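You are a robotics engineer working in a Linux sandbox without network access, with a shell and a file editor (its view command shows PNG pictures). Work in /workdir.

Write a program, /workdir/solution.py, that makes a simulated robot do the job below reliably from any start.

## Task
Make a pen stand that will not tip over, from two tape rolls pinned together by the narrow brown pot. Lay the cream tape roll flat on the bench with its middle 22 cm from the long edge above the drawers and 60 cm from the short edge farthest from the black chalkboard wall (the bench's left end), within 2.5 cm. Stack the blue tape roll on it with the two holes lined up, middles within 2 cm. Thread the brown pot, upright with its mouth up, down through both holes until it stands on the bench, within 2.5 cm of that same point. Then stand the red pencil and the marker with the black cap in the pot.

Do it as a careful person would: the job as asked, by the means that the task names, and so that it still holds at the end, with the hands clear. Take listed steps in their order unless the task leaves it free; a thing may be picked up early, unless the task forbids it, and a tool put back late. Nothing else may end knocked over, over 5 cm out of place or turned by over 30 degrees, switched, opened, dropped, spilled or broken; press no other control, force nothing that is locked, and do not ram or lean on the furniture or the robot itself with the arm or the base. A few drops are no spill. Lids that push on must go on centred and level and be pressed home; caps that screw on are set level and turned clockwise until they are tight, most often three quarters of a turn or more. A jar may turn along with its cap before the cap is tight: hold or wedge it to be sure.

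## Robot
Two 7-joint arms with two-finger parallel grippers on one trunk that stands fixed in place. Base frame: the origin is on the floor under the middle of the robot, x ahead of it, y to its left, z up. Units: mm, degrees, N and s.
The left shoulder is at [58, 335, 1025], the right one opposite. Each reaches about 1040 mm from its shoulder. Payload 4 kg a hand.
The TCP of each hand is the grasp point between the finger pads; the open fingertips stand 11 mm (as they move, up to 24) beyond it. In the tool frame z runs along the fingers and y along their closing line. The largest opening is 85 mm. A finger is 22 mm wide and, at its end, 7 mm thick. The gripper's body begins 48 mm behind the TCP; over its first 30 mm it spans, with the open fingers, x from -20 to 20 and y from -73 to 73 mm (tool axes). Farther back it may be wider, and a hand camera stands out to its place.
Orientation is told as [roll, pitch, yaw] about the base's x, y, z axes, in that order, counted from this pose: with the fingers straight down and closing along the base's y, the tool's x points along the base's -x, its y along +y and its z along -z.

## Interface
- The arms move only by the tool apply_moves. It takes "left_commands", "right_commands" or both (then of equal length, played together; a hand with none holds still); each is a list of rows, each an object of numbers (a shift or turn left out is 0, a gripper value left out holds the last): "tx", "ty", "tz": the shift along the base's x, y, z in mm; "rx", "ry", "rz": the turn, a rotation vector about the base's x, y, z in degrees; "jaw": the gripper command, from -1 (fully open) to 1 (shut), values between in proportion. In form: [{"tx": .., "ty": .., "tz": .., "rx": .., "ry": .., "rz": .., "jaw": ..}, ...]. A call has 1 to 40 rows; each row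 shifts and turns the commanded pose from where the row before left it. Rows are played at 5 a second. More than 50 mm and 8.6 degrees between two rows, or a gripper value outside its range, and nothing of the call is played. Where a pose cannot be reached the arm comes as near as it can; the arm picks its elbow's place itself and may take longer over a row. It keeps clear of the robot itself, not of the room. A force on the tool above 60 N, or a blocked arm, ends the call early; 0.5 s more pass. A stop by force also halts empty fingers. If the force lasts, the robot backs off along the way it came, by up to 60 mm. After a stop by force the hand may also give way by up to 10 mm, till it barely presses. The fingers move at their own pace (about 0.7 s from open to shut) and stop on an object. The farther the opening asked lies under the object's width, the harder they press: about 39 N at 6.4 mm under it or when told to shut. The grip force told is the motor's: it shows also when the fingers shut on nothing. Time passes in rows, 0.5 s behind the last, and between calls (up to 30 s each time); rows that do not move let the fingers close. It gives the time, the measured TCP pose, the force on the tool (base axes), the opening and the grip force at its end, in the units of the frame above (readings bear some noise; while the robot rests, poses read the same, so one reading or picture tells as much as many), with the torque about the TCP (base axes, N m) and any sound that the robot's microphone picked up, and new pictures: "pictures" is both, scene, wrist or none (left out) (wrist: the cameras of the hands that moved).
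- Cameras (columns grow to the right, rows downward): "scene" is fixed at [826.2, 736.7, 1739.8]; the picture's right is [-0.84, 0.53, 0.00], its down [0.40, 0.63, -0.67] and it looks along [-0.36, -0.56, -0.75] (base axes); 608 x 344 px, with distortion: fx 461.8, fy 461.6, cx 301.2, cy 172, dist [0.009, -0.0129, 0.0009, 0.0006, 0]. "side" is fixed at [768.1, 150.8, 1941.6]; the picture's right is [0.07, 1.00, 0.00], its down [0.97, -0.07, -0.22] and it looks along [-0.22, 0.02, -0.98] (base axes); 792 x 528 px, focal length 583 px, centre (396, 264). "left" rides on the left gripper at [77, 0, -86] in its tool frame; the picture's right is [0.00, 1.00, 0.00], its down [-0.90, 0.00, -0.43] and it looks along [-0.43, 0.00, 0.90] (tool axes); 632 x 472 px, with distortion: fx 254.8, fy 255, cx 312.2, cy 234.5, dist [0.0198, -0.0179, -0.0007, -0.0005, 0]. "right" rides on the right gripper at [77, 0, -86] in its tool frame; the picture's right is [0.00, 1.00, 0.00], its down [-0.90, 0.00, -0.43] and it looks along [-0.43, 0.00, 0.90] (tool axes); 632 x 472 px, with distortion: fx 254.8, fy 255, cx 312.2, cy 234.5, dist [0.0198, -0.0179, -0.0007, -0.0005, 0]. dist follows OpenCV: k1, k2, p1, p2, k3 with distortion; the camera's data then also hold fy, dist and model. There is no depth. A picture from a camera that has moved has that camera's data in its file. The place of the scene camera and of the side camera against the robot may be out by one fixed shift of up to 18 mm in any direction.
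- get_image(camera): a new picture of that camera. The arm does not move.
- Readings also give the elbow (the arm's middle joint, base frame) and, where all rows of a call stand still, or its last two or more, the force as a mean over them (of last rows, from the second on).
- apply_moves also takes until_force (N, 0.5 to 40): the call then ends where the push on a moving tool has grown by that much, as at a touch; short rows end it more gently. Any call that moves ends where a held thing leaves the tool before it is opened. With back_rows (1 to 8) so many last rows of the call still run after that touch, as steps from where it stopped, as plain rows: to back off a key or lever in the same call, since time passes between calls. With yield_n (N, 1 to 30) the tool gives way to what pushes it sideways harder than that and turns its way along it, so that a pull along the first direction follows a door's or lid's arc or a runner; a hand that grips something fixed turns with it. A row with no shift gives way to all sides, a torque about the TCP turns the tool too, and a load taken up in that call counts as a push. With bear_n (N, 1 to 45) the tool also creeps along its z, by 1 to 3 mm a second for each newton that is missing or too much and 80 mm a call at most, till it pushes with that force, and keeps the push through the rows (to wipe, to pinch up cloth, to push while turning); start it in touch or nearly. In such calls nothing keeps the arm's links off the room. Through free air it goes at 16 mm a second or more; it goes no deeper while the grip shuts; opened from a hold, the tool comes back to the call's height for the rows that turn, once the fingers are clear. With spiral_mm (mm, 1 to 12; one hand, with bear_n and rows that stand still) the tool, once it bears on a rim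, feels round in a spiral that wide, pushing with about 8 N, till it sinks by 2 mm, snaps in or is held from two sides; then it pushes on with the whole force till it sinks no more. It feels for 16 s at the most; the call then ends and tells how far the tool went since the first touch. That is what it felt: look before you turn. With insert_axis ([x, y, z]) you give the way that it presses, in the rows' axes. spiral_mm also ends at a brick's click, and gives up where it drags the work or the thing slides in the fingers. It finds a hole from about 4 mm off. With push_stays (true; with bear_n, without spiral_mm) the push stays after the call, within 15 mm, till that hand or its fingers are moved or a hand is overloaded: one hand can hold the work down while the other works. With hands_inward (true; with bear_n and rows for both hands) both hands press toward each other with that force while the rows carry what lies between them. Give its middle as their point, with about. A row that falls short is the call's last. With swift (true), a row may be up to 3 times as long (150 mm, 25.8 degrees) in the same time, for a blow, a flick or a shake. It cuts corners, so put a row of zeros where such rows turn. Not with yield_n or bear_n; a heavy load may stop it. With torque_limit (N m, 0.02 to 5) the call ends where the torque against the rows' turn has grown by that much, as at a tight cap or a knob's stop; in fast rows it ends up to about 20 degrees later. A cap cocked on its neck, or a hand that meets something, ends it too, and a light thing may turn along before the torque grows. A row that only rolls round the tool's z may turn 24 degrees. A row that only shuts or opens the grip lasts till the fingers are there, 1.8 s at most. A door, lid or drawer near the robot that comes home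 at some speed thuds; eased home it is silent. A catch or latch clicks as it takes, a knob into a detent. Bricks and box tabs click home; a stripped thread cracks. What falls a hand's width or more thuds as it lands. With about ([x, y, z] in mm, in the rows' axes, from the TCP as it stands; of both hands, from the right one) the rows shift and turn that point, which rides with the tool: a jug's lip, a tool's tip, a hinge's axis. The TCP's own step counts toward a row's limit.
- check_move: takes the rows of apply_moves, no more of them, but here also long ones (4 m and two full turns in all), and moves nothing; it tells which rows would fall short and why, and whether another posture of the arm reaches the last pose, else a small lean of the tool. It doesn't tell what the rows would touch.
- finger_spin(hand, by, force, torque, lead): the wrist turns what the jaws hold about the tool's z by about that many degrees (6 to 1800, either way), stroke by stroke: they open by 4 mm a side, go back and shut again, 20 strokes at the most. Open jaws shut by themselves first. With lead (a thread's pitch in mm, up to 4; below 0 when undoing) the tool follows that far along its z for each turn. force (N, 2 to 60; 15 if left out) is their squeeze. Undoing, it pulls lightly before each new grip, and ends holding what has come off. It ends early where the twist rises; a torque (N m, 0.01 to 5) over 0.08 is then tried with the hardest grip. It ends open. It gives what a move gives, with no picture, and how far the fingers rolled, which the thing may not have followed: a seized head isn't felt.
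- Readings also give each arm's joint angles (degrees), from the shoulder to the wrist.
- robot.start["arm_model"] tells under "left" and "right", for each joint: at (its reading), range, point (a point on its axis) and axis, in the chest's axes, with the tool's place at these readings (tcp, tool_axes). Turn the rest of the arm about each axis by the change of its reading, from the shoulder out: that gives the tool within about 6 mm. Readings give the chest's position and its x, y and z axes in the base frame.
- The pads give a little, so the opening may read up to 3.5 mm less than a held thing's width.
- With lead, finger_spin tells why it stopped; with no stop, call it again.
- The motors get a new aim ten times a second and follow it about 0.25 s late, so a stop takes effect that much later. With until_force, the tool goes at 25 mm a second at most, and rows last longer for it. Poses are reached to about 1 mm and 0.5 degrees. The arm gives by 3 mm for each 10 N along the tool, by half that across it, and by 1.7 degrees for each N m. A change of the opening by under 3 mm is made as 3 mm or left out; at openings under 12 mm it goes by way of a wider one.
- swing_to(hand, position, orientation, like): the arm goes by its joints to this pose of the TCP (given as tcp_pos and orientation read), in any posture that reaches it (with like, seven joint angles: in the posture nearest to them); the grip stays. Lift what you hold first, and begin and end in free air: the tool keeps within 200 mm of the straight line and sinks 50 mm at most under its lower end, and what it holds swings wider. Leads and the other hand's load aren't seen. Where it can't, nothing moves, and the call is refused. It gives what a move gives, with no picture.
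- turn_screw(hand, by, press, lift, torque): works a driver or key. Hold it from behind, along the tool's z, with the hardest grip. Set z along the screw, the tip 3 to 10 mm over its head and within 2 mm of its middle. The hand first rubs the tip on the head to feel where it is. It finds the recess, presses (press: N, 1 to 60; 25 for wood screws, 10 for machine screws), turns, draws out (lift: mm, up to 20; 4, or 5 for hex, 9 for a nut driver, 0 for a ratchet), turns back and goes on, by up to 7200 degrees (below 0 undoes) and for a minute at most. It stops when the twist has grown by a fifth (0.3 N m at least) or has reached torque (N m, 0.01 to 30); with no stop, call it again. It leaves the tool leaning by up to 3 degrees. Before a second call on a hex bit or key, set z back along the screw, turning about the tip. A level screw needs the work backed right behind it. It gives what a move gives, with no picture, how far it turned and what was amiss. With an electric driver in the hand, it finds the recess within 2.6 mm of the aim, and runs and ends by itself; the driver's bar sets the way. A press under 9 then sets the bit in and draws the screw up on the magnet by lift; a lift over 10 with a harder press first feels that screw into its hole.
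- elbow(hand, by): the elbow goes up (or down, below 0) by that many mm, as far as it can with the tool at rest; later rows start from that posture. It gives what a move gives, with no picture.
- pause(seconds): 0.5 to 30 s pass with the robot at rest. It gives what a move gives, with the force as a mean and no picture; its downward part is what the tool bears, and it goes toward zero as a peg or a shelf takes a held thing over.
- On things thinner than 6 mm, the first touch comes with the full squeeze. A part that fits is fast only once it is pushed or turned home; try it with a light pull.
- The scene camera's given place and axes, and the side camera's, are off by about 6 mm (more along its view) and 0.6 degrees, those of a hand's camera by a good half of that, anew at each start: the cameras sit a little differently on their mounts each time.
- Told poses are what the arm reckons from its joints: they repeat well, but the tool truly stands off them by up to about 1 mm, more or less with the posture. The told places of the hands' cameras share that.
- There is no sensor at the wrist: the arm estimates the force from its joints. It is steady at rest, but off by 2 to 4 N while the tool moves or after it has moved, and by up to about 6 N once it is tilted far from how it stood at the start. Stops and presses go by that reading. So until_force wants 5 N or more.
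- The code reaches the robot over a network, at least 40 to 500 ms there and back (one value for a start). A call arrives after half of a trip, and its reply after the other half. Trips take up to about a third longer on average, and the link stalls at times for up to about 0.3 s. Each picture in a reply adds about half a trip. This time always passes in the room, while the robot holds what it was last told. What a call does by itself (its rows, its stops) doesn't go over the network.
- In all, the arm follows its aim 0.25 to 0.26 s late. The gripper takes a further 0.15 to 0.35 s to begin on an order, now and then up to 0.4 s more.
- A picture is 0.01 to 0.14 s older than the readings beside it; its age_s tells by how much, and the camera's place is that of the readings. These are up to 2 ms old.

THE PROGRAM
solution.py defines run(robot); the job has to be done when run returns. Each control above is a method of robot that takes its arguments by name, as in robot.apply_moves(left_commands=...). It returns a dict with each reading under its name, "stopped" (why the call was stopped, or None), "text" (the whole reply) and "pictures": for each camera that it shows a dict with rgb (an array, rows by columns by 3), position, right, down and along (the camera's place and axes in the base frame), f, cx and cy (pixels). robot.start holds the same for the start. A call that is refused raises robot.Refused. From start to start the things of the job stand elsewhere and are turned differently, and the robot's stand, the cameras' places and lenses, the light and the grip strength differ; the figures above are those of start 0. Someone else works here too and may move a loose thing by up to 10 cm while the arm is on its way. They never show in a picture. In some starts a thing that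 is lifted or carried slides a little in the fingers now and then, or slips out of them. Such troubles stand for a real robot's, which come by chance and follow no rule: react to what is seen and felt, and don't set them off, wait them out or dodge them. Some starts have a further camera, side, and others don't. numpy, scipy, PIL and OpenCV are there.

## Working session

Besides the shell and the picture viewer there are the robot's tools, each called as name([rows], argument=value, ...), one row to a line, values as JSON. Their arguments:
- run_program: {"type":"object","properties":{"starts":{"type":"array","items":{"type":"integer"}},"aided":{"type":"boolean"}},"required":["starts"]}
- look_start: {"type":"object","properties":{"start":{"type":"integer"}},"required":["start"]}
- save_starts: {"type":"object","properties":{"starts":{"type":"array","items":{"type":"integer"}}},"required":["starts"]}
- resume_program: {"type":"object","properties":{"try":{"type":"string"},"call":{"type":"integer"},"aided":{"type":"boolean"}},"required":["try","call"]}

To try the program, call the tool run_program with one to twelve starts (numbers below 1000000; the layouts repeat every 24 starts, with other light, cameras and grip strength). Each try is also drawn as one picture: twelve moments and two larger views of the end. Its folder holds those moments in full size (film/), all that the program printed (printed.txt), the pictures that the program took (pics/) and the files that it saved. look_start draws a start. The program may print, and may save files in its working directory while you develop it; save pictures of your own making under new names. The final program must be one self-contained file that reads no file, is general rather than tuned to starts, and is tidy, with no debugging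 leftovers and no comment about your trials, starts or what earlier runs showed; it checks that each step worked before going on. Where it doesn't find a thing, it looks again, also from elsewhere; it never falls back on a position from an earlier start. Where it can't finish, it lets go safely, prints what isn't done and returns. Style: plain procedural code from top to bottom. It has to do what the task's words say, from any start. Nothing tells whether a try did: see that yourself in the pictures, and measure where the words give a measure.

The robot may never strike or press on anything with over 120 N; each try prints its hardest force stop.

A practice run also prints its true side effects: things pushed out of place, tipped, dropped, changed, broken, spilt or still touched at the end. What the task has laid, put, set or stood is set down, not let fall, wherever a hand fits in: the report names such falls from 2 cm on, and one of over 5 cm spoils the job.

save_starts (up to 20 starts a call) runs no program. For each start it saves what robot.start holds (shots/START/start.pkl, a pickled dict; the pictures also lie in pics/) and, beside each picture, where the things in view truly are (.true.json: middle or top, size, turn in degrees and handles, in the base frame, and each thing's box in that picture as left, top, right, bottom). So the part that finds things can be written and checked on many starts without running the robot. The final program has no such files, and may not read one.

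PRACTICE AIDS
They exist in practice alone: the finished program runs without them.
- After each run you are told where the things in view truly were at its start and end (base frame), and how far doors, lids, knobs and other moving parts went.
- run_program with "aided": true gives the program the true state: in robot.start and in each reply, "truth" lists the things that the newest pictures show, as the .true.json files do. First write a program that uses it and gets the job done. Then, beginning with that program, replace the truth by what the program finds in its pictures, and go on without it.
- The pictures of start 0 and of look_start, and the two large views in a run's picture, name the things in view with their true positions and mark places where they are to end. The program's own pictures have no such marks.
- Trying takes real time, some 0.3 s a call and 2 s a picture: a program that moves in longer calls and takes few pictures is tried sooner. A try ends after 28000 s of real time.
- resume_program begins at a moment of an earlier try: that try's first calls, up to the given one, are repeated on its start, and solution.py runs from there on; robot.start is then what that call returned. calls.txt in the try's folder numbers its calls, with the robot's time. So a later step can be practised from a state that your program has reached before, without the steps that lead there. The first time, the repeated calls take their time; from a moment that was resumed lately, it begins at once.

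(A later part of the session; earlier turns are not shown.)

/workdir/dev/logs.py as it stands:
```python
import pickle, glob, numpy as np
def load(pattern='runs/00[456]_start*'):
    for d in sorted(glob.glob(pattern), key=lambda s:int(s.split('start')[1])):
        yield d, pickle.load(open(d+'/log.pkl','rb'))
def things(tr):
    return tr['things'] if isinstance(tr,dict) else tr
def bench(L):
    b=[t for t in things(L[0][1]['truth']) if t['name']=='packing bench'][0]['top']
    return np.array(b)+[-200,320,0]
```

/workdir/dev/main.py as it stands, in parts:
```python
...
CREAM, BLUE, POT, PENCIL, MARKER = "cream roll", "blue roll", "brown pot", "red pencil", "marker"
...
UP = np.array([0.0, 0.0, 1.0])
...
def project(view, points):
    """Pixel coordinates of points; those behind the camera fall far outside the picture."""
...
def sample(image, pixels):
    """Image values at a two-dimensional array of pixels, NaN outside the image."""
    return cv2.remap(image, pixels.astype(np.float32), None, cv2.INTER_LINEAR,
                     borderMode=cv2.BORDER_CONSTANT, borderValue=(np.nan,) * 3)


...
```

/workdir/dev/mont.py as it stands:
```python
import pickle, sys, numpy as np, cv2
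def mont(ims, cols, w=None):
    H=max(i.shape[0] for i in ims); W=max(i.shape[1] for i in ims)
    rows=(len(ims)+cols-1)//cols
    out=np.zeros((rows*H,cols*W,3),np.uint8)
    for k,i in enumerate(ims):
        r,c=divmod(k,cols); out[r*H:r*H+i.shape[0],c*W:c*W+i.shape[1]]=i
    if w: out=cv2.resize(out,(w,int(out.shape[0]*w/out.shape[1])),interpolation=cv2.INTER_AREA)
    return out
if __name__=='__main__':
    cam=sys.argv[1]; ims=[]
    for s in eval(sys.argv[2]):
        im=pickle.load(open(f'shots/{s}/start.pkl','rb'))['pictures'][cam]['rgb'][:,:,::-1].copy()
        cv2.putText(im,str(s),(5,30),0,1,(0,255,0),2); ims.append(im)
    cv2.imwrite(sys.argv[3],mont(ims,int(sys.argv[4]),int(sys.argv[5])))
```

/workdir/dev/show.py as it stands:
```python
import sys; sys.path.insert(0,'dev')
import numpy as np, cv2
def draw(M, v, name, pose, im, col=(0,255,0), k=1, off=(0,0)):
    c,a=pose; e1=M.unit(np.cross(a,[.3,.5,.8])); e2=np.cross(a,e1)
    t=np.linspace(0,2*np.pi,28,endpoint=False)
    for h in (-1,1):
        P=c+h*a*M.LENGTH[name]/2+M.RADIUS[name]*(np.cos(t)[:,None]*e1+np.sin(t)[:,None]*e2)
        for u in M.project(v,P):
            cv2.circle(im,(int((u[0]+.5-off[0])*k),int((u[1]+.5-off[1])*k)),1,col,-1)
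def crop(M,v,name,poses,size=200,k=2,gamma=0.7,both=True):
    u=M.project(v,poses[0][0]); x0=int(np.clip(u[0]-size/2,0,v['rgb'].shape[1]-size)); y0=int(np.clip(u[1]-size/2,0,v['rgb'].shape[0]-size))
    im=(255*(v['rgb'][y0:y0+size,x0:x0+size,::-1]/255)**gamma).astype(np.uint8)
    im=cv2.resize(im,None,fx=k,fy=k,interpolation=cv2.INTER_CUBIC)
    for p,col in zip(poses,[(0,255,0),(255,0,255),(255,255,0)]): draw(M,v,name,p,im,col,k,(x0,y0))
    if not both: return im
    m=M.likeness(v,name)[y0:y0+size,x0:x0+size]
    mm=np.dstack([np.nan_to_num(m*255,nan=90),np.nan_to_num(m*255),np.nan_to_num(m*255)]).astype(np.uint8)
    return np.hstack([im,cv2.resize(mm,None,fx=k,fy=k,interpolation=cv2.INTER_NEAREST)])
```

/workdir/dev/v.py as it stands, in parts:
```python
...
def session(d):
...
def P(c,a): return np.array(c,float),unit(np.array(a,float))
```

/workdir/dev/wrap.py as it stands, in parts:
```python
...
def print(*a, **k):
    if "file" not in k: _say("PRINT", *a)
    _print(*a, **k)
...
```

```bash
cd /workdir; cat > dev/t10.py <<'EOF'
from v import *
L,cell,view=session('runs/014_start24')
ims=[]
for k,p in ((86,P([549.3,276.7,854.1],[.06,1,0])),(88,P([548,277.7,854.1],[.06,1,0])),(131,P([598,207,854.1],[.95,.31,0]))):
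    v=view(k); ims.append(crop(M,v,PENCIL,[p],280,2,1))
    s=np.arange(-80,96,8.)
    col=sample(v['colour'],project(v,(p[0]+s[:,None]*p[1])[None]))[0]
    side=sample(v['colour'],project(v,(p[0]+8*np.cross(UP,p[1])+s[:,None]*p[1])[None]))[0]
    print(' s    ',' '.join(f'{x:5.0f}' for x in s))
    for n,x in (('red  ',col[:,0]),('blue ',col[:,1]),('light',col[:,2]),('wred ',side[:,0]),('wblue',side[:,1]),('wligh',side[:,2])): print(' '+n,' '.join(f'{y:5.2f}' for y in x))
cv2.imwrite('dev/m1.png',np.vstack(ims))
for k in (122,123,224,225,226): r=L[k][1]; print(k,L[k][0][-40:],r.get('stopped'),r.get('left_gripper_width'),r.get('left_tcp_pos'))
EOF
python dev/t10.py
```

```text
 s       -80   -72   -64   -56   -48   -40   -32   -24   -16    -8     0     8    16    24    32    40    48    56    64    72    80    88
 red   -0.02  0.33  0.51  0.53  0.55  0.52  0.50  0.47  0.41  0.37  0.33  0.20 -0.00 -0.10 -0.12 -0.11 -0.11 -0.10 -0.05 -0.12  0.00  0.15
 blue  -0.03  0.09  0.22  0.22  0.23  0.23  0.22  0.23  0.23  0.24  0.25  0.26  0.29  0.31  0.32  0.32  0.32  0.32  0.30  0.26  0.24  0.22
 light  0.01 -0.22 -0.27 -0.29 -0.30 -0.28 -0.27 -0.25 -0.21 -0.19 -0.16 -0.07  0.08  0.15  0.18  0.18  0.17  0.16  0.09  0.07 -0.01 -0.08
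 wred  -0.11 -0.09 -0.09 -0.09 -0.09 -0.10 -0.12 -0.13 -0.14 -0.11 -0.12 -0.12 -0.09 -0.10 -0.14 -0.15 -0.09 -0.10 -0.05 -0.10 -0.09 -0.09
 wblue  0.07  0.07  0.09  0.09  0.09  0.08  0.10  0.11  0.12  0.10  0.10  0.11  0.10  0.11  0.14  0.17  0.14  0.14  0.15  0.13  0.13  0.12
 wligh  0.10  0.08  0.10  0.09  0.09  0.10  0.12  0.13  0.14  0.11  0.11  0.12  0.10  0.10  0.14  0.16  0.11  0.12  0.02  0.12  0.11  0.10
 s       -80   -72   -64   -56   -48   -40   -32   -24   -16    -8     0     8    16    24    32    40    48    56    64    72    80    88
 red   -0.03  0.47  0.49  0.56  0.60  0.57  0.60  0.57  0.52  0.51  0.48  0.44  0.43  0.36  0.23  0.04 -0.12 -0.13 -0.13 -0.13  0.21  0.33
 blue  -0.02  0.13  0.16  0.16  0.18  0.18  0.20  0.22  0.22  0.23  0.24  0.25  0.27  0.27  0.28  0.30  0.33  0.33  0.33  0.31  0.23  0.18
 light  0.01 -0.31 -0.28 -0.33 -0.35 -0.33 -0.34 -0.31 -0.28 -0.26 -0.24 -0.21 -0.19 -0.14 -0.06  0.08  0.20  0.20  0.20  0.18 -0.35 -0.54
 wred  -0.11 -0.10 -0.10 -0.10 -0.11 -0.12 -0.12 -0.13 -0.14 -0.13 -0.14 -0.14 -0.13 -0.13 -0.13 -0.14 -0.11 -0.13 -0.10 -0.14 -0.03  0.02
 wblue  0.05  0.06  0.07  0.07  0.09  0.08  0.09  0.09  0.10  0.10  0.11  0.13  0.11  0.12  0.14  0.17  0.12  0.15  0.16  0.18  0.13  0.08
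 wligh  0.09  0.09  0.09  0.09  0.10  0.11  0.11  0.12  0.13  0.12  0.13  0.14  0.13  0.13  0.14  0.15  0.11  0.14  0.11  0.15  0.00 -0.30
 s       -80   -72   -64   -56   -48   -40   -32   -24   -16    -8     0     8    16    24    32    40    48    56    64    72    80    88
 red    0.06  0.58  0.61  0.67  0.69  0.67  0.69  0.65  0.63  0.63  0.62  0.60  0.59  0.54  0.45  0.33  0.09 -0.12 -0.13 -0.14  0.16  0.30
 blue  -0.07  0.14  0.17  0.16  0.14  0.15  0.17  0.16  0.18  0.18  0.18  0.19  0.20  0.22  0.23  0.25  0.27  0.31  0.30  0.26  0.21  0.18
 light -0.01 -0.36 -0.33 -0.39 -0.40 -0.39 -0.38 -0.36 -0.34 -0.34 -0.33 -0.32 -0.32 -0.26 -0.19 -0.10  0.08  0.26  0.27  0.08 -0.22 -0.49
 wred  -0.05 -0.02 -0.00 -0.01 -0.01 -0.02 -0.02 -0.01 -0.02 -0.03 -0.03 -0.04 -0.03 -0.02 -0.02 -0.03 -0.03 -0.03 -0.02 -0.01 -0.03 -0.03
 wblue  0.05  0.04  0.03  0.04  0.05  0.06  0.07  0.07  0.08  0.09  0.09  0.09  0.08  0.10  0.11  0.10  0.10  0.11  0.09  0.07  0.09  0.09
 wligh  0.15  0.11  0.03  0.05  0.03  0.04  0.05  0.02  0.07  0.08  0.10  0.12  0.09  0.06  0.05  0.09  0.07  0.05  0.03 -0.02  0.02 -0.07
122 run/do_step/set_down/travel/follow/play stopped in row 14 (left hand): the held thing left the tool; the commanded pose is now the measured one 0.0 [629.1, 212.4, 983.3]
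123 run/do_step/let_go/set_jaws/play None 31.9 [629.0, 212.3, 982.9]
224 run/do_step/pick_up/set_jaws/play None 15.6 [583.9, 22.0, 874.3]
225 run/do_step/set_down/travel/follow/play stopped in row 10 (left hand): the held thing left the tool; the commanded pose is now the measured one 0.0 [624.1, 37.9, 946.0]
226 run/do_step/let_go/set_jaws/play None 40.7 [624.2, 37.8, 945.5]
```

View /workdir/dev/m1.png

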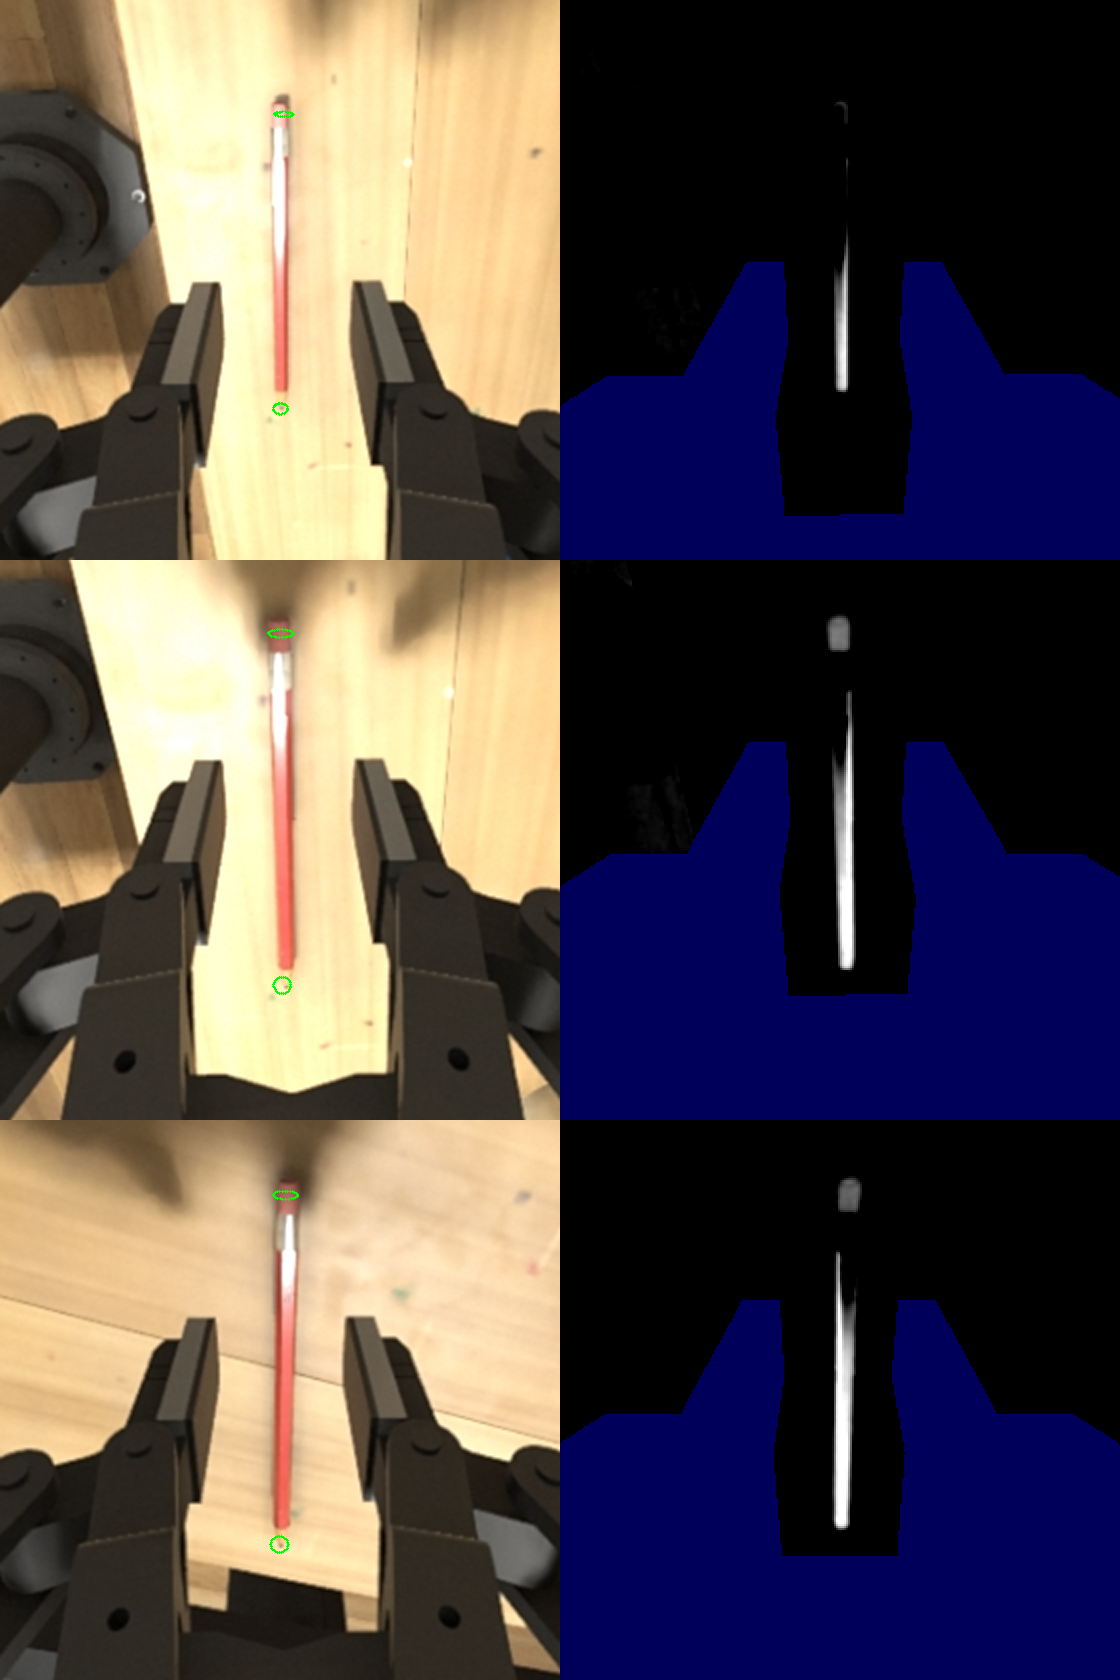

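```bash
cd /workdir; cat > dev/t13.py <<'EOF'
import pickle,glob,sys
for d in sorted(glob.glob(sys.argv[1])):
    L=pickle.load(open(d+'/log.pkl','rb')); o=d[5:]+' '
    for k,(t,r) in enumerate(L):
        if t.endswith('pick_up/set_jaws/play'):
            h=[a for a in r['args']][0].split('_')[0]; n=L[k+1][1]
            o+=f"| {h[0]} w{r[h+'_gripper_width']:.1f} f{r[h+'_finger_force']:.0f}"+(' SLIP' if n.get('stopped') else f"->{n[h+'_gripper_width']:.1f} ")
    print(o)
EOF
python dev/t13.py 'runs/01[234]_start*'
```

```text
012_start12 | l w19.2 f29->19.2 | r w19.7 f29->19.7 | r w59.1 f29->59.1 | l w7.6 f28->7.6 | r w15.7 f29->15.7 
012_start16 | l w17.2 f35->17.2 | r w18.0 f35->17.6 | r w58.8 f35->58.8 | l w7.2 f35->7.2 | r w15.6 f35->15.6 | r w15.6 f34->15.6 
012_start17 | l w19.6 f44->19.6 | r w19.6 f44->19.6 | r w57.2 f43->57.2 | l w6.8 f43 SLIP| l w7.5 f44->7.5 | l w7.5 f44->7.5 | r w15.6 f44->15.6 
012_start7 | l w19.5 f24->20.1 | r w18.8 f24->17.5 | r w59.1 f23->59.1 | l w7.6 f24->7.6 | r w15.5 f24->15.5 | r w15.5 f24->15.5 
013_start16 | l w19.2 f35->19.2 | r w17.6 f34->17.6 | r w58.8 f34->58.8 | l w7.2 f35->7.2 | r w15.6 f35->15.6 
013_start17 | l w19.6 f44->19.6 | l w18.5 f44->17.9 | r w18.9 f44->18.9 | r w57.2 f44->57.2 | l w6.8 f43->6.8 | r w15.6 f44->15.6 
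013_start19 | l w19.2 f20->19.2 | r w20.5 f20->20.5 | r w57.2 f20->57.2 | r w7.3 f20->7.3 | l w15.7 f20->15.7 
014_start20 | l w19.8 f36->20.1 | r w18.6 f36->18.2 | r w57.4 f36->57.4 | l w7.6 f36->7.6 | r w15.6 f36->15.6 
014_start21 | l w19.2 f21->19.2 | r w19.5 f22->19.5 | r w59.2 f22->59.2 | l w7.5 f22->7.5 | r w15.5 f22->15.5 
014_start22 | l w19.2 f43->19.2 | r w19.2 f43->19.2 | r w58.0 f43->58.0 | l w7.1 f43->7.1 | l w15.6 f43->15.6 
014_start23 | l w18.1 f26->18.1 | r w19.2 f27->19.2 | r w59.2 f27->59.2 | l w7.8 f27->7.8 | r w15.5 f27->15.5 
014_start24 | l w20.1 f27->16.3 | r w18.6 f27->18.2 | r w59.3 f26->59.3 | l w6.8 f26 SLIP| l w7.2 f26->7.2 | l w15.6 f26 SLIP
014_start25 | l w19.5 f42->19.5 | r w19.5 f41->19.5 | r w58.3 f42->58.3 | l w7.1 f42->7.1 | r w15.5 f42->15.5 
```

```bash
cd /workdir && wc -l dev/main.py && sed -n 1,420p dev/main.py
```

```text
1067 dev/main.py
"""Build a pen stand from two tape rolls and a pot, then stand a pencil and a marker in it.

The robot looks with both hand cameras, does the first step that is not yet done, and looks again.
Every thing of the job is a cylinder; its pose is a pair (centre, axis) in the base frame.
Lengths are in mm, angles in degrees, forces in N.
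"""
from itertools import product
from types import SimpleNamespace

import cv2
import numpy as np
from scipy import ndimage, optimize
from scipy.spatial.transform import Rotation

# The job
FROM_FRONT_EDGE, FROM_LEFT_END = 220.0, 600.0
CREAM, BLUE, POT, PENCIL, MARKER = "cream roll", "blue roll", "brown pot", "red pencil", "marker"
STEPS = (CREAM, BLUE, POT, PENCIL, MARKER)
ROLLS, PENS = (CREAM, BLUE), (PENCIL, MARKER)
MAX_ROUNDS, MAX_SETBACKS = 26, 12

# The things; an axis points from the foot to the pot's mouth or the marker's cap
RADIUS = {CREAM: 56.0, BLUE: 56.0, POT: 30.0, PENCIL: 4.0, MARKER: 8.5}
FOOT_RADIUS = {**RADIUS, POT: 25.3}
LENGTH = {CREAM: 25.0, BLUE: 25.0, POT: 100.0, PENCIL: 172.0, MARKER: 138.0}
COLOURED_LENGTH = {**LENGTH, PENCIL: 136.0}
HOLE_RADIUS, TAPE_INNER_RADIUS = 38.0, 41.0
POT_FLOOR, POT_FLOOR_RADIUS = 4.0, 22.5
CAP, CAP_LENGTH = "marker's cap", 45.0
GRIP_WIDTH = {CREAM: 19.0, BLUE: 19.0, POT: 57.0, PENCIL: 7.5, MARKER: 16.0}

# The robot
HANDS = ("left", "right")
SIDE = {"left": 1, "right": -1}
OTHER = {"left": "right", "right": "left"}
SHOULDER_AHEAD, SHOULDER_ASIDE = 58.0, 335.0
UPPER_ARM, FOREARM, WRIST_TO_TCP = 421.0, 314.0, 309.5
FULL_OPENING = 85.0
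EASY_POSTURE = [0.0, -10.0, 0.0, 100.0, 0.0, 55.0, 0.0]

# Places to look from, as (ahead, outward, up) from the shoulder and the tool's tilt; the first is the rest pose
LOOKOUTS = ((430, 0, 165, 35), (490, -110, 150, 22), (560, -60, 190, 50), (400, 130, 200, 35))

# Distances from a grasp at which the hand stops to look, and heights above its seat at which a load does
FAR_OFF, NEAR_BY = 110.0, 50.0
HOVER = {CREAM: 20.0, BLUE: 20.0, POT: 68.0, PENCIL: 118.0, MARKER: 114.0}

# Outline match above which a thing counts as seen; at 1.4 times as much, no other place is searched
SEEN = {CREAM: 0.3, BLUE: 0.4, POT: 0.33, PENCIL: 0.24, MARKER: 0.33}

UP = np.array([0.0, 0.0, 1.0])
GRID = 4.0
GRID_X, GRID_Y = np.arange(240.0, 1240.0, GRID), np.arange(-800.0, 800.0, GRID)


class Setback(Exception):
    """A step did not work out: the robot lets go safely, looks again and tries anew."""


# ---------------------------------------------------------------- geometry

def unit(v):
    return v / np.maximum(np.linalg.norm(v, axis=-1, keepdims=True), 1e-9)


def level(heading):
    """The horizontal unit vector with this heading."""
    return np.array([np.cos(np.radians(heading)), np.sin(np.radians(heading)), 0.0])


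def bearing(v):
    return np.degrees(np.arctan2(v[..., 1], v[..., 0]))


def wrap(angle):
    return (angle + 180.0) % 360.0 - 180.0


def apart(a, b):
    """Horizontal distance."""
    return np.linalg.norm((a - b)[..., :2], axis=-1)


def angle_between(a, b):
    return np.degrees(np.arccos(np.clip(a @ b, -1.0, 1.0)))


def ramp(x, low, high):
    return np.clip((x - low) / (high - low), 0.0, 1.0)


def turn_onto(a, b):
    """The smallest rotation that takes direction a to direction b."""
    return Rotation.from_rotvec(unit(np.cross(a, b)) * np.radians(angle_between(a, b))).as_matrix()


def plane(xs, ys, height):
    return np.stack(np.meshgrid(xs, ys, [height], indexing="ij"), -1)[:, :, 0]


def frame(heading, tilt, bank=0.0):
    """Tool axes as columns: fingers down, camera toward the heading, then banked and tilted up that way."""
    euler = np.stack([heading, bank + 0 * tilt, -tilt], -1)
    return Rotation.from_euler("ZXY", euler, degrees=True).as_matrix() * [1, -1, -1]


def attitude(turn):
    """Heading, tilt and bank of tool axes."""
    heading, bank, pitch = Rotation.from_matrix(turn * [1, -1, -1]).as_euler("ZXY", degrees=True)
    return heading, -pitch, bank


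def tool_pose(cell, hand):
    turn = Rotation.from_euler("xyz", cell.now[hand + "_orientation"], degrees=True).as_matrix()
    return np.array(cell.now[hand + "_tcp_pos"], float), turn * [-1, 1, -1]


def jaw_width(cell, hand):
    return float(np.clip(cell.now[hand + "_gripper_width"], 0.0, FULL_OPENING))


def fingertip(opening):
    """How far the fingertips stand beyond the TCP."""
    return np.sqrt(57.0 ** 2 - (opening / 2 - 6.3) ** 2) - 33.0


def hand_parts(opening):
    """Corners of blocks that enclose fingers, palm, wrist, plug and camera, in the tool frame."""
    def section(xs, ys, z):
        return [(x, y, z) for x in xs for y in ys]

    half, tip = opening / 2, fingertip(opening)
    parts = []
    for s in (1, -1):
        parts.append(section((-11, 11), (s * half, s * (half + 7)), tip)
                     + section((-11, 11), (s * half, s * (half + 12)), tip - 38))
        parts.append(section((-14, 14), (s * (half - 3), s * (half + 24)), tip - 42)
                     + section((-20, 20), (s * 3, s * 73), -75))
    parts.append(section((-20, 20), (-35, 35), -48) + section((-38, 38), (-42, 42), -78))
    parts.append(section((-38, 38), (-42, 42), -78) + section((-47, 47), (-47, 47), -WRIST_TO_TCP))
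    parts.append(section((-68, -35), (-22, 22), -98) + section((-68, -35), (-22, 22), -140))
    parts.append(section((55, 100), (-24, 24), -78) + section((35, 100), (-45, 45), -200))
    return np.array(parts, float)


def hand_points(opening):
    """Points that fill the hand, in the tool frame."""
    clouds = []
    for block in hand_parts(opening).reshape(-1, 2, 2, 2, 3):
        for direction in range(3):
            a, b = np.split(block, 2, direction)
            shares = np.linspace(0, 1, int(np.linalg.norm(b - a, axis=-1).max() / 12) + 2)
            block = np.concatenate([a + share * (b - a) for share in shares], direction)
        clouds.append(block.reshape(-1, 3))
    return np.vstack(clouds)


def surface(name, pose, spacing=3.0, closed=False):
    """Points that cover a thing; closed covers its holes as well."""
    centre, axis = pose
    half, hole = LENGTH[name] / 2, HOLE_RADIUS if name in ROLLS and not closed else 0.0
    corners = np.array([(hole, -half), (FOOT_RADIUS[name], -half), (RADIUS[name], half), (hole, half)])
    corners = corners[:3] if name == POT and not closed else corners
    profile = np.vstack([np.linspace(a, b, int(np.linalg.norm(b - a) / spacing) + 2)
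                         for a, b in zip(corners, corners[1:])])
    ring = np.array([level(a) for a in np.linspace(0, 360, int(2 * np.pi * RADIUS[name] / spacing) + 4)])
    ring = ring @ turn_onto(UP, axis).T
    return (centre + profile[:, 1, None, None] * axis + profile[:, 0, None, None] * ring).reshape(-1, 3)


def stands(pose):
    return abs(pose[1][2]) > 0.7


def off_footprint(name, pose, points):
    """Horizontal distance of points from the ground that a thing covers, negative inside it."""
    centre, axis = pose
    spine = centre + np.linspace(-0.5, 0.5, 40)[:, None] * LENGTH[name] * axis
    return apart(points[..., None, :], spine).min(-1) - RADIUS[name]


# ---------------------------------------------------------------- pictures

def project(view, points):
    """Pixel coordinates of points; those behind the camera fall far outside the picture."""
    local = (points - view["eye"]) @ view["axes"]
    depth = np.maximum(local[..., 2], 1.0)
    x, y = np.clip(local[..., 0] / depth, -9, 9), np.clip(local[..., 1] / depth, -9, 9)
    k1, k2, p1, p2 = view["dist"][:4]
    r2 = np.minimum(x * x + y * y, 2.6)
    gain = 1 + k1 * r2 + k2 * r2 * r2
    u = x * gain + 2 * p1 * x * y + p2 * (r2 + 2 * x * x)
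    v = y * gain + 2 * p2 * x * y + p1 * (r2 + 2 * y * y)
    return np.stack([view["cx"] + view["f"] * u, view["cy"] + view["fy"] * v], -1) - 0.5


def sample(image, pixels):
    """Image values at a two-dimensional array of pixels, NaN outside the image."""
    return cv2.remap(image, pixels.astype(np.float32), None, cv2.INTER_LINEAR,
                     borderMode=cv2.BORDER_CONSTANT, borderValue=(np.nan,) * 3)


def mean_seen(layers):
    """Mean over views that leaves out what a view does not see; NaN where none does."""
    count = np.isfinite(layers).sum(0)
    return np.where(count > 0, np.nansum(layers, 0) / np.maximum(count, 1), np.nan)


def mount_error(cell, camera, view):
    """The shift of a hand camera, along its own axes, that puts the fingers where they are seen."""
    position, turn = tool_pose(cell, camera)
    half, tip = jaw_width(cell, camera) / 2, fingertip(jaw_width(cell, camera)) - 2.0
    points, normals = [], []
    for s in (1, -1):
        corners = np.array([(11, s * (half + 7), tip - 14), (11, s * (half + 7), tip), (11, s * half, tip),
                            (-11, s * half, tip), (-11, s * half, tip - 28)])
        for a, b in zip(corners, corners[1:]):
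            edge = position + np.linspace(a, b, 12)[2:-2] @ turn.T
            along = unit(np.diff(project(view, edge[[0, -1]]), axis=0)[0])
            points += list(edge)
            normals += [1.5 * s * np.array([-along[1], along[0]])] * len(edge)
    warmth = cv2.GaussianBlur(1.5 * view["rgb"][..., 0] - view["rgb"][..., 2], (0, 0), 1.0)
    best = np.zeros(3)
    for step, count in ((1.0, 12), (0.2, 5)):
        shifts = best + step * np.array(list(product(range(-count, count + 1), repeat=3)))
        pixels = project(view, np.array(points) - (shifts @ view["axes"].T)[:, None])
        contrast = sample(warmth, pixels + normals) - sample(warmth, pixels - normals)
        best = shifts[np.argmax(np.nansum(np.sign(contrast) * np.sqrt(np.abs(contrast)), 1))]
    return best


def skewed(view, skew):
    """The view with its camera turned about the TCP by a rotation vector in the camera's own axes."""
    turn = Rotation.from_rotvec(np.radians(view["axes"] @ skew)).as_matrix()
    return {**view, "axes": turn @ view["axes"], "eye": view["tcp"] + turn @ (view["eye"] - view["tcp"])}


def make_view(cell, camera, picture):
    """A picture with its corrected camera and its colours relative to the wood, NaN on the hands."""
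    axes = np.column_stack([picture[key] for key in ("right", "down", "along")])
    view = {"axes": axes, "eye": np.array(picture["position"], float), "f": picture["f"],
            "fy": picture.get("fy", picture["f"]), "cx": picture["cx"], "cy": picture["cy"],
            "dist": picture.get("dist", np.zeros(5)), "rgb": picture["rgb"].astype(np.float32),
            "camera": camera, "tcp": tool_pose(cell, camera)[0]}
    if camera not in cell.mount:
        cell.mount[camera] = mount_error(cell, camera, view)
    view["eye"] += axes @ cell.mount[camera]
    view = skewed(view, cell.skew[camera])

    hidden = np.zeros(view["rgb"].shape[:2], np.uint8)
    for hand in HANDS:
        position, turn = tool_pose(cell, hand)
        for corners in position + hand_parts(jaw_width(cell, hand))[:5 if hand == camera else None] @ turn.T:
            if ((corners - view["eye"]) @ axes[:, 2]).min() > 5:
                cv2.fillConvexPoly(hidden, cv2.convexHull(project(view, corners).astype(np.int32)), 1)

    logs = np.log(cv2.GaussianBlur(view["rgb"], (0, 0), 0.7) + 4)
    colour = np.dstack([logs[..., 0] - logs[..., 1], logs[..., 2] - logs[..., 1], logs.mean(2)])
    colour[cv2.dilate(hidden, np.ones((5, 5), np.uint8)) > 0] = np.nan
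    around_goal = cell.goal + plane(np.arange(-190, 280, 8), np.arange(-450, 450, 8), 0)
    wood = sample(colour, project(view, around_goal)).reshape(-1, 3)
    wood = wood[wood[:, 0] - wood[:, 1] > 0.15]
    view["colour"] = colour - (np.median(wood, 0) if len(wood) > 50 else np.nanmedian(colour, (0, 1)))
    return view


def look(cell, *hands):
    return [make_view(cell, hand, cell.robot.get_image(camera=hand)["pictures"][hand]) for hand in hands]


def likeness(view, name):
    """Per pixel, from 0 to 1, how well the colour suits a thing."""
    if name not in view:
        red, blue, light = np.moveaxis(view["colour"], 2, 0)
        cool = blue - red
        if name == CREAM:
            value = (0.65 * ramp(cool, 0.06, 0.26) + 0.35 * ramp(light, 0.0, 0.4)) * ramp(cool, 0.85, 0.65)
        elif name == BLUE:
            value = ramp(cool, 0.4, 0.95)
        elif name == POT:
            value = 0.75 * ramp(red, 0.06, 0.24) + 0.25 * ramp(light, -0.3, -1.3) * ramp(cool, 0.7, 0.4)
        elif name == PENCIL:
            value = ramp(red, 0.12, 0.6)
        elif name == MARKER:
            value = ramp(cool, 0.12, 0.38) * ramp(cool, 0.9, 0.7)
        else:
            black = ramp(light, -0.5, -1.2) * ramp(red, 0.2, 0.08) * ramp(cool, 0.9, 0.7)
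            value = np.maximum(black, likeness(view, MARKER))
        view[name] = np.ascontiguousarray(value, np.float32)
    return view[name]


def depth_image(cell, view, without=None):
    """Per pixel, the distance to the nearest of the things that are known; their dim insides count as hidden."""
    depth = np.full(view["rgb"].shape[:2], 5000, np.float32)
    for name, pose in cell.pose.items():
        if name != without:
            points = surface(name, pose, 2.0, closed=True)
            pixels = np.rint(project(view, points)).astype(int)
            inside = ((pixels >= 0) & (pixels < depth.shape[::-1])).all(1)
            distance = np.linalg.norm(points[inside] - view["eye"], axis=1).astype(np.float32)
            np.minimum.at(depth, (pixels[inside, 1], pixels[inside, 0]), distance)
    return cv2.erode(depth, np.ones((4, 4), np.uint8))


# ---------------------------------------------------------------- the bench

def bench_edge(cell, views, outward, offsets, spans):
    """The first straight edge, going outward, at which the wood darkens or ends: its normal and its distance."""
    normals, strengths = [level(outward + skew) for skew in np.arange(-8.0, 8.5, 0.5)], []
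    for normal in normals:
        points = cell.goal + offsets[:, None, None] * normal + spans[:, None] * np.cross(UP, normal)
        red, blue, light = np.moveaxis(mean_seen([sample(v["colour"], project(v, points)) for v in views]), 2, 0)
        wood = light - 2 * np.abs(blue - red)
        drop = np.sort(np.nan_to_num(np.minimum(wood[:-6], wood[1:-5]) - np.maximum(wood[5:-1], wood[6:])), axis=1)
        strengths.append(np.clip(drop[:, len(spans) // 3:len(spans) * 2 // 3], 0, 0.6).mean(1))
    profile = np.max(strengths, 0)
    if profile.max() < 0.06:
        raise Setback("an edge of the bench is not to be seen")
    first = np.argmax(profile > 0.6 * profile.max())
    peak = first + np.argmax(profile[first:first + 8])
    normal = normals[np.argmax(np.array(strengths)[:, peak])]
    return normal, cell.goal @ normal + offsets[peak + 3]


def measure_edges(cell, views):
    """Find the bench's front edge and its left end, and from them the stand's place."""
    front = bench_edge(cell, views, 180, np.arange(60.0, 380.0, 2.0), np.arange(-450.0, 450.0, 6.0))
    left = bench_edge(cell, views, 90, np.arange(400.0, 800.0, 2.0), np.arange(-160.0, 300.0, 4.0))
    cell.edges = (front, left)
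    cell.goal[:2] = np.linalg.solve([front[0][:2], left[0][:2]],
                                    [front[1] - FROM_FRONT_EDGE, left[1] - FROM_LEFT_END])


def on_bench(cell, points):
    return np.all([points @ normal < distance for normal, distance in cell.edges], 0)


def map_clutter(cell, views):
    """Heights above the bench up to which the views show something that is neither wood nor part of the job."""
    strange = []
    for view in views:
        value = ramp(np.abs(view["colour"][..., :2]).sum(2), 0.15, 0.3)
        value[cv2.erode(depth_image(cell, view), np.ones((5, 5), np.uint8)) < 4000] = np.nan
        strange.append(np.ascontiguousarray(value, np.float32))
    solid = on_bench(cell, plane(GRID_X, GRID_Y, 0))
    cell.clutter = np.zeros(solid.shape)
    for height in range(12, 121, 12):
        points = plane(GRID_X, GRID_Y, cell.goal[2] + height)
        solid &= mean_seen([sample(s, project(view, points)) for view, s in zip(views, strange)]) > 0.7
        cell.clutter[ndimage.binary_opening(solid, np.ones((3, 3)))] = height + 6


def height_map(cell, without=None):
    """Heights above the bench of the things that are known."""
    heights = np.zeros((len(GRID_X), len(GRID_Y)))
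    for name, pose in cell.pose.items():
        if name != without:
            points = surface(name, pose)
            np.maximum.at(heights, grid_index(points), points[:, 2] - cell.goal[2])
    return heights


def grid_index(points):
    return tuple(np.clip(np.rint((points[..., k] - ticks[0]) / GRID).astype(int), 0, len(ticks) - 1)
                 for k, ticks in enumerate((GRID_X, GRID_Y)))


def widened(heights, margin):
    size = 2 * round(margin / GRID) + 1
    return cv2.dilate(heights, cv2.getStructuringElement(cv2.MORPH_ELLIPSE, (size, size)))


def headroom(cell, heights, points):
    """How far the lowest of the points stays above a height map."""
    return (points[..., 2] - cell.goal[2] - heights[grid_index(points)]).min(-1)


def free_spot(cell, hand, room, without=None):
    """A bare place on the bench, within easy reach of a hand and away from the stand's place."""
    ground = plane(GRID_X, GRID_Y, cell.goal[2])
    bare = (height_map(cell, without) + cell.clutter == 0) & on_bench(cell, ground) & (apart(ground, cell.goal) > 75)
    space = GRID * ndimage.distance_transform_edt(bare)
    handy = cell.goal + [-90, 230 * SIDE[hand], 0]
    return ground.reshape(-1, 3)[np.argmax(np.minimum(space, room) - 0.15 * apart(ground, handy))]


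# ---------------------------------------------------------------- finding things

def outline_contrast(view, depth, name, centres, axes, margin):
    """For many poses: the summed contrast across the outline, the length of it that is seen, and its whole length."""
    half = COLOURED_LENGTH[name] / 2
    sight = view["eye"] - centres
    along = (sight * axes).sum(1, keepdims=True)
    facing, across = np.where(along < 0, -1.0, 1.0), sight - along * axes
    tangent = np.arccos(np.minimum(1.0, RADIUS[name] / np.linalg.norm(across, axis=1, keepdims=True)))
    e1 = unit(across)[:, None]
    e2 = np.cross(axes[:, None], e1)
    arc = np.linspace(0, 1, 5 if name in PENS else 24)
    line = np.linspace(-1, 1, 36 if name in PENS else 12)[1:-1]
    sweep = np.where(np.abs(along) > half, 2 * np.pi, 0.0) - 2 * tangent
    angle = np.hstack([tangent * (2 * arc - 1), tangent + 0 * line, tangent + sweep * arc, 0 * line - tangent])
    height = facing * np.concatenate([0 * arc - 1, line, 0 * arc + 1, -line])
    radius = np.interp(height, [-1, 1], [FOOT_RADIUS[name], RADIUS[name]])

    def loop(angles, r, h):
        spoke = np.cos(angles)[..., None] * e1 + np.sin(angles)[..., None] * e2
        return centres[:, None] + h[..., None] * axes[:, None] + np.asarray(r)[..., None] * spoke

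    loops = [(loop(angle, np.maximum(radius - margin, 0.3 * radius), height * (half - margin)),
              loop(angle, radius + margin, height * (half + margin)))]
    if name in ROLLS:
        circle = np.linspace(0, 2 * np.pi, 36, endpoint=False)
        loops.append([loop(circle, TAPE_INNER_RADIUS + s * margin, facing * half) for s in (1, -1)])
    sums = np.zeros((3, len(centres)))
    for inside, outside in loops:
        pixels = project(view, inside), project(view, outside)
        step = np.subtract(*(sample(likeness(view, name), side) for side in pixels))
        if name == MARKER:
            on_cap = height * half > half - CAP_LENGTH
```

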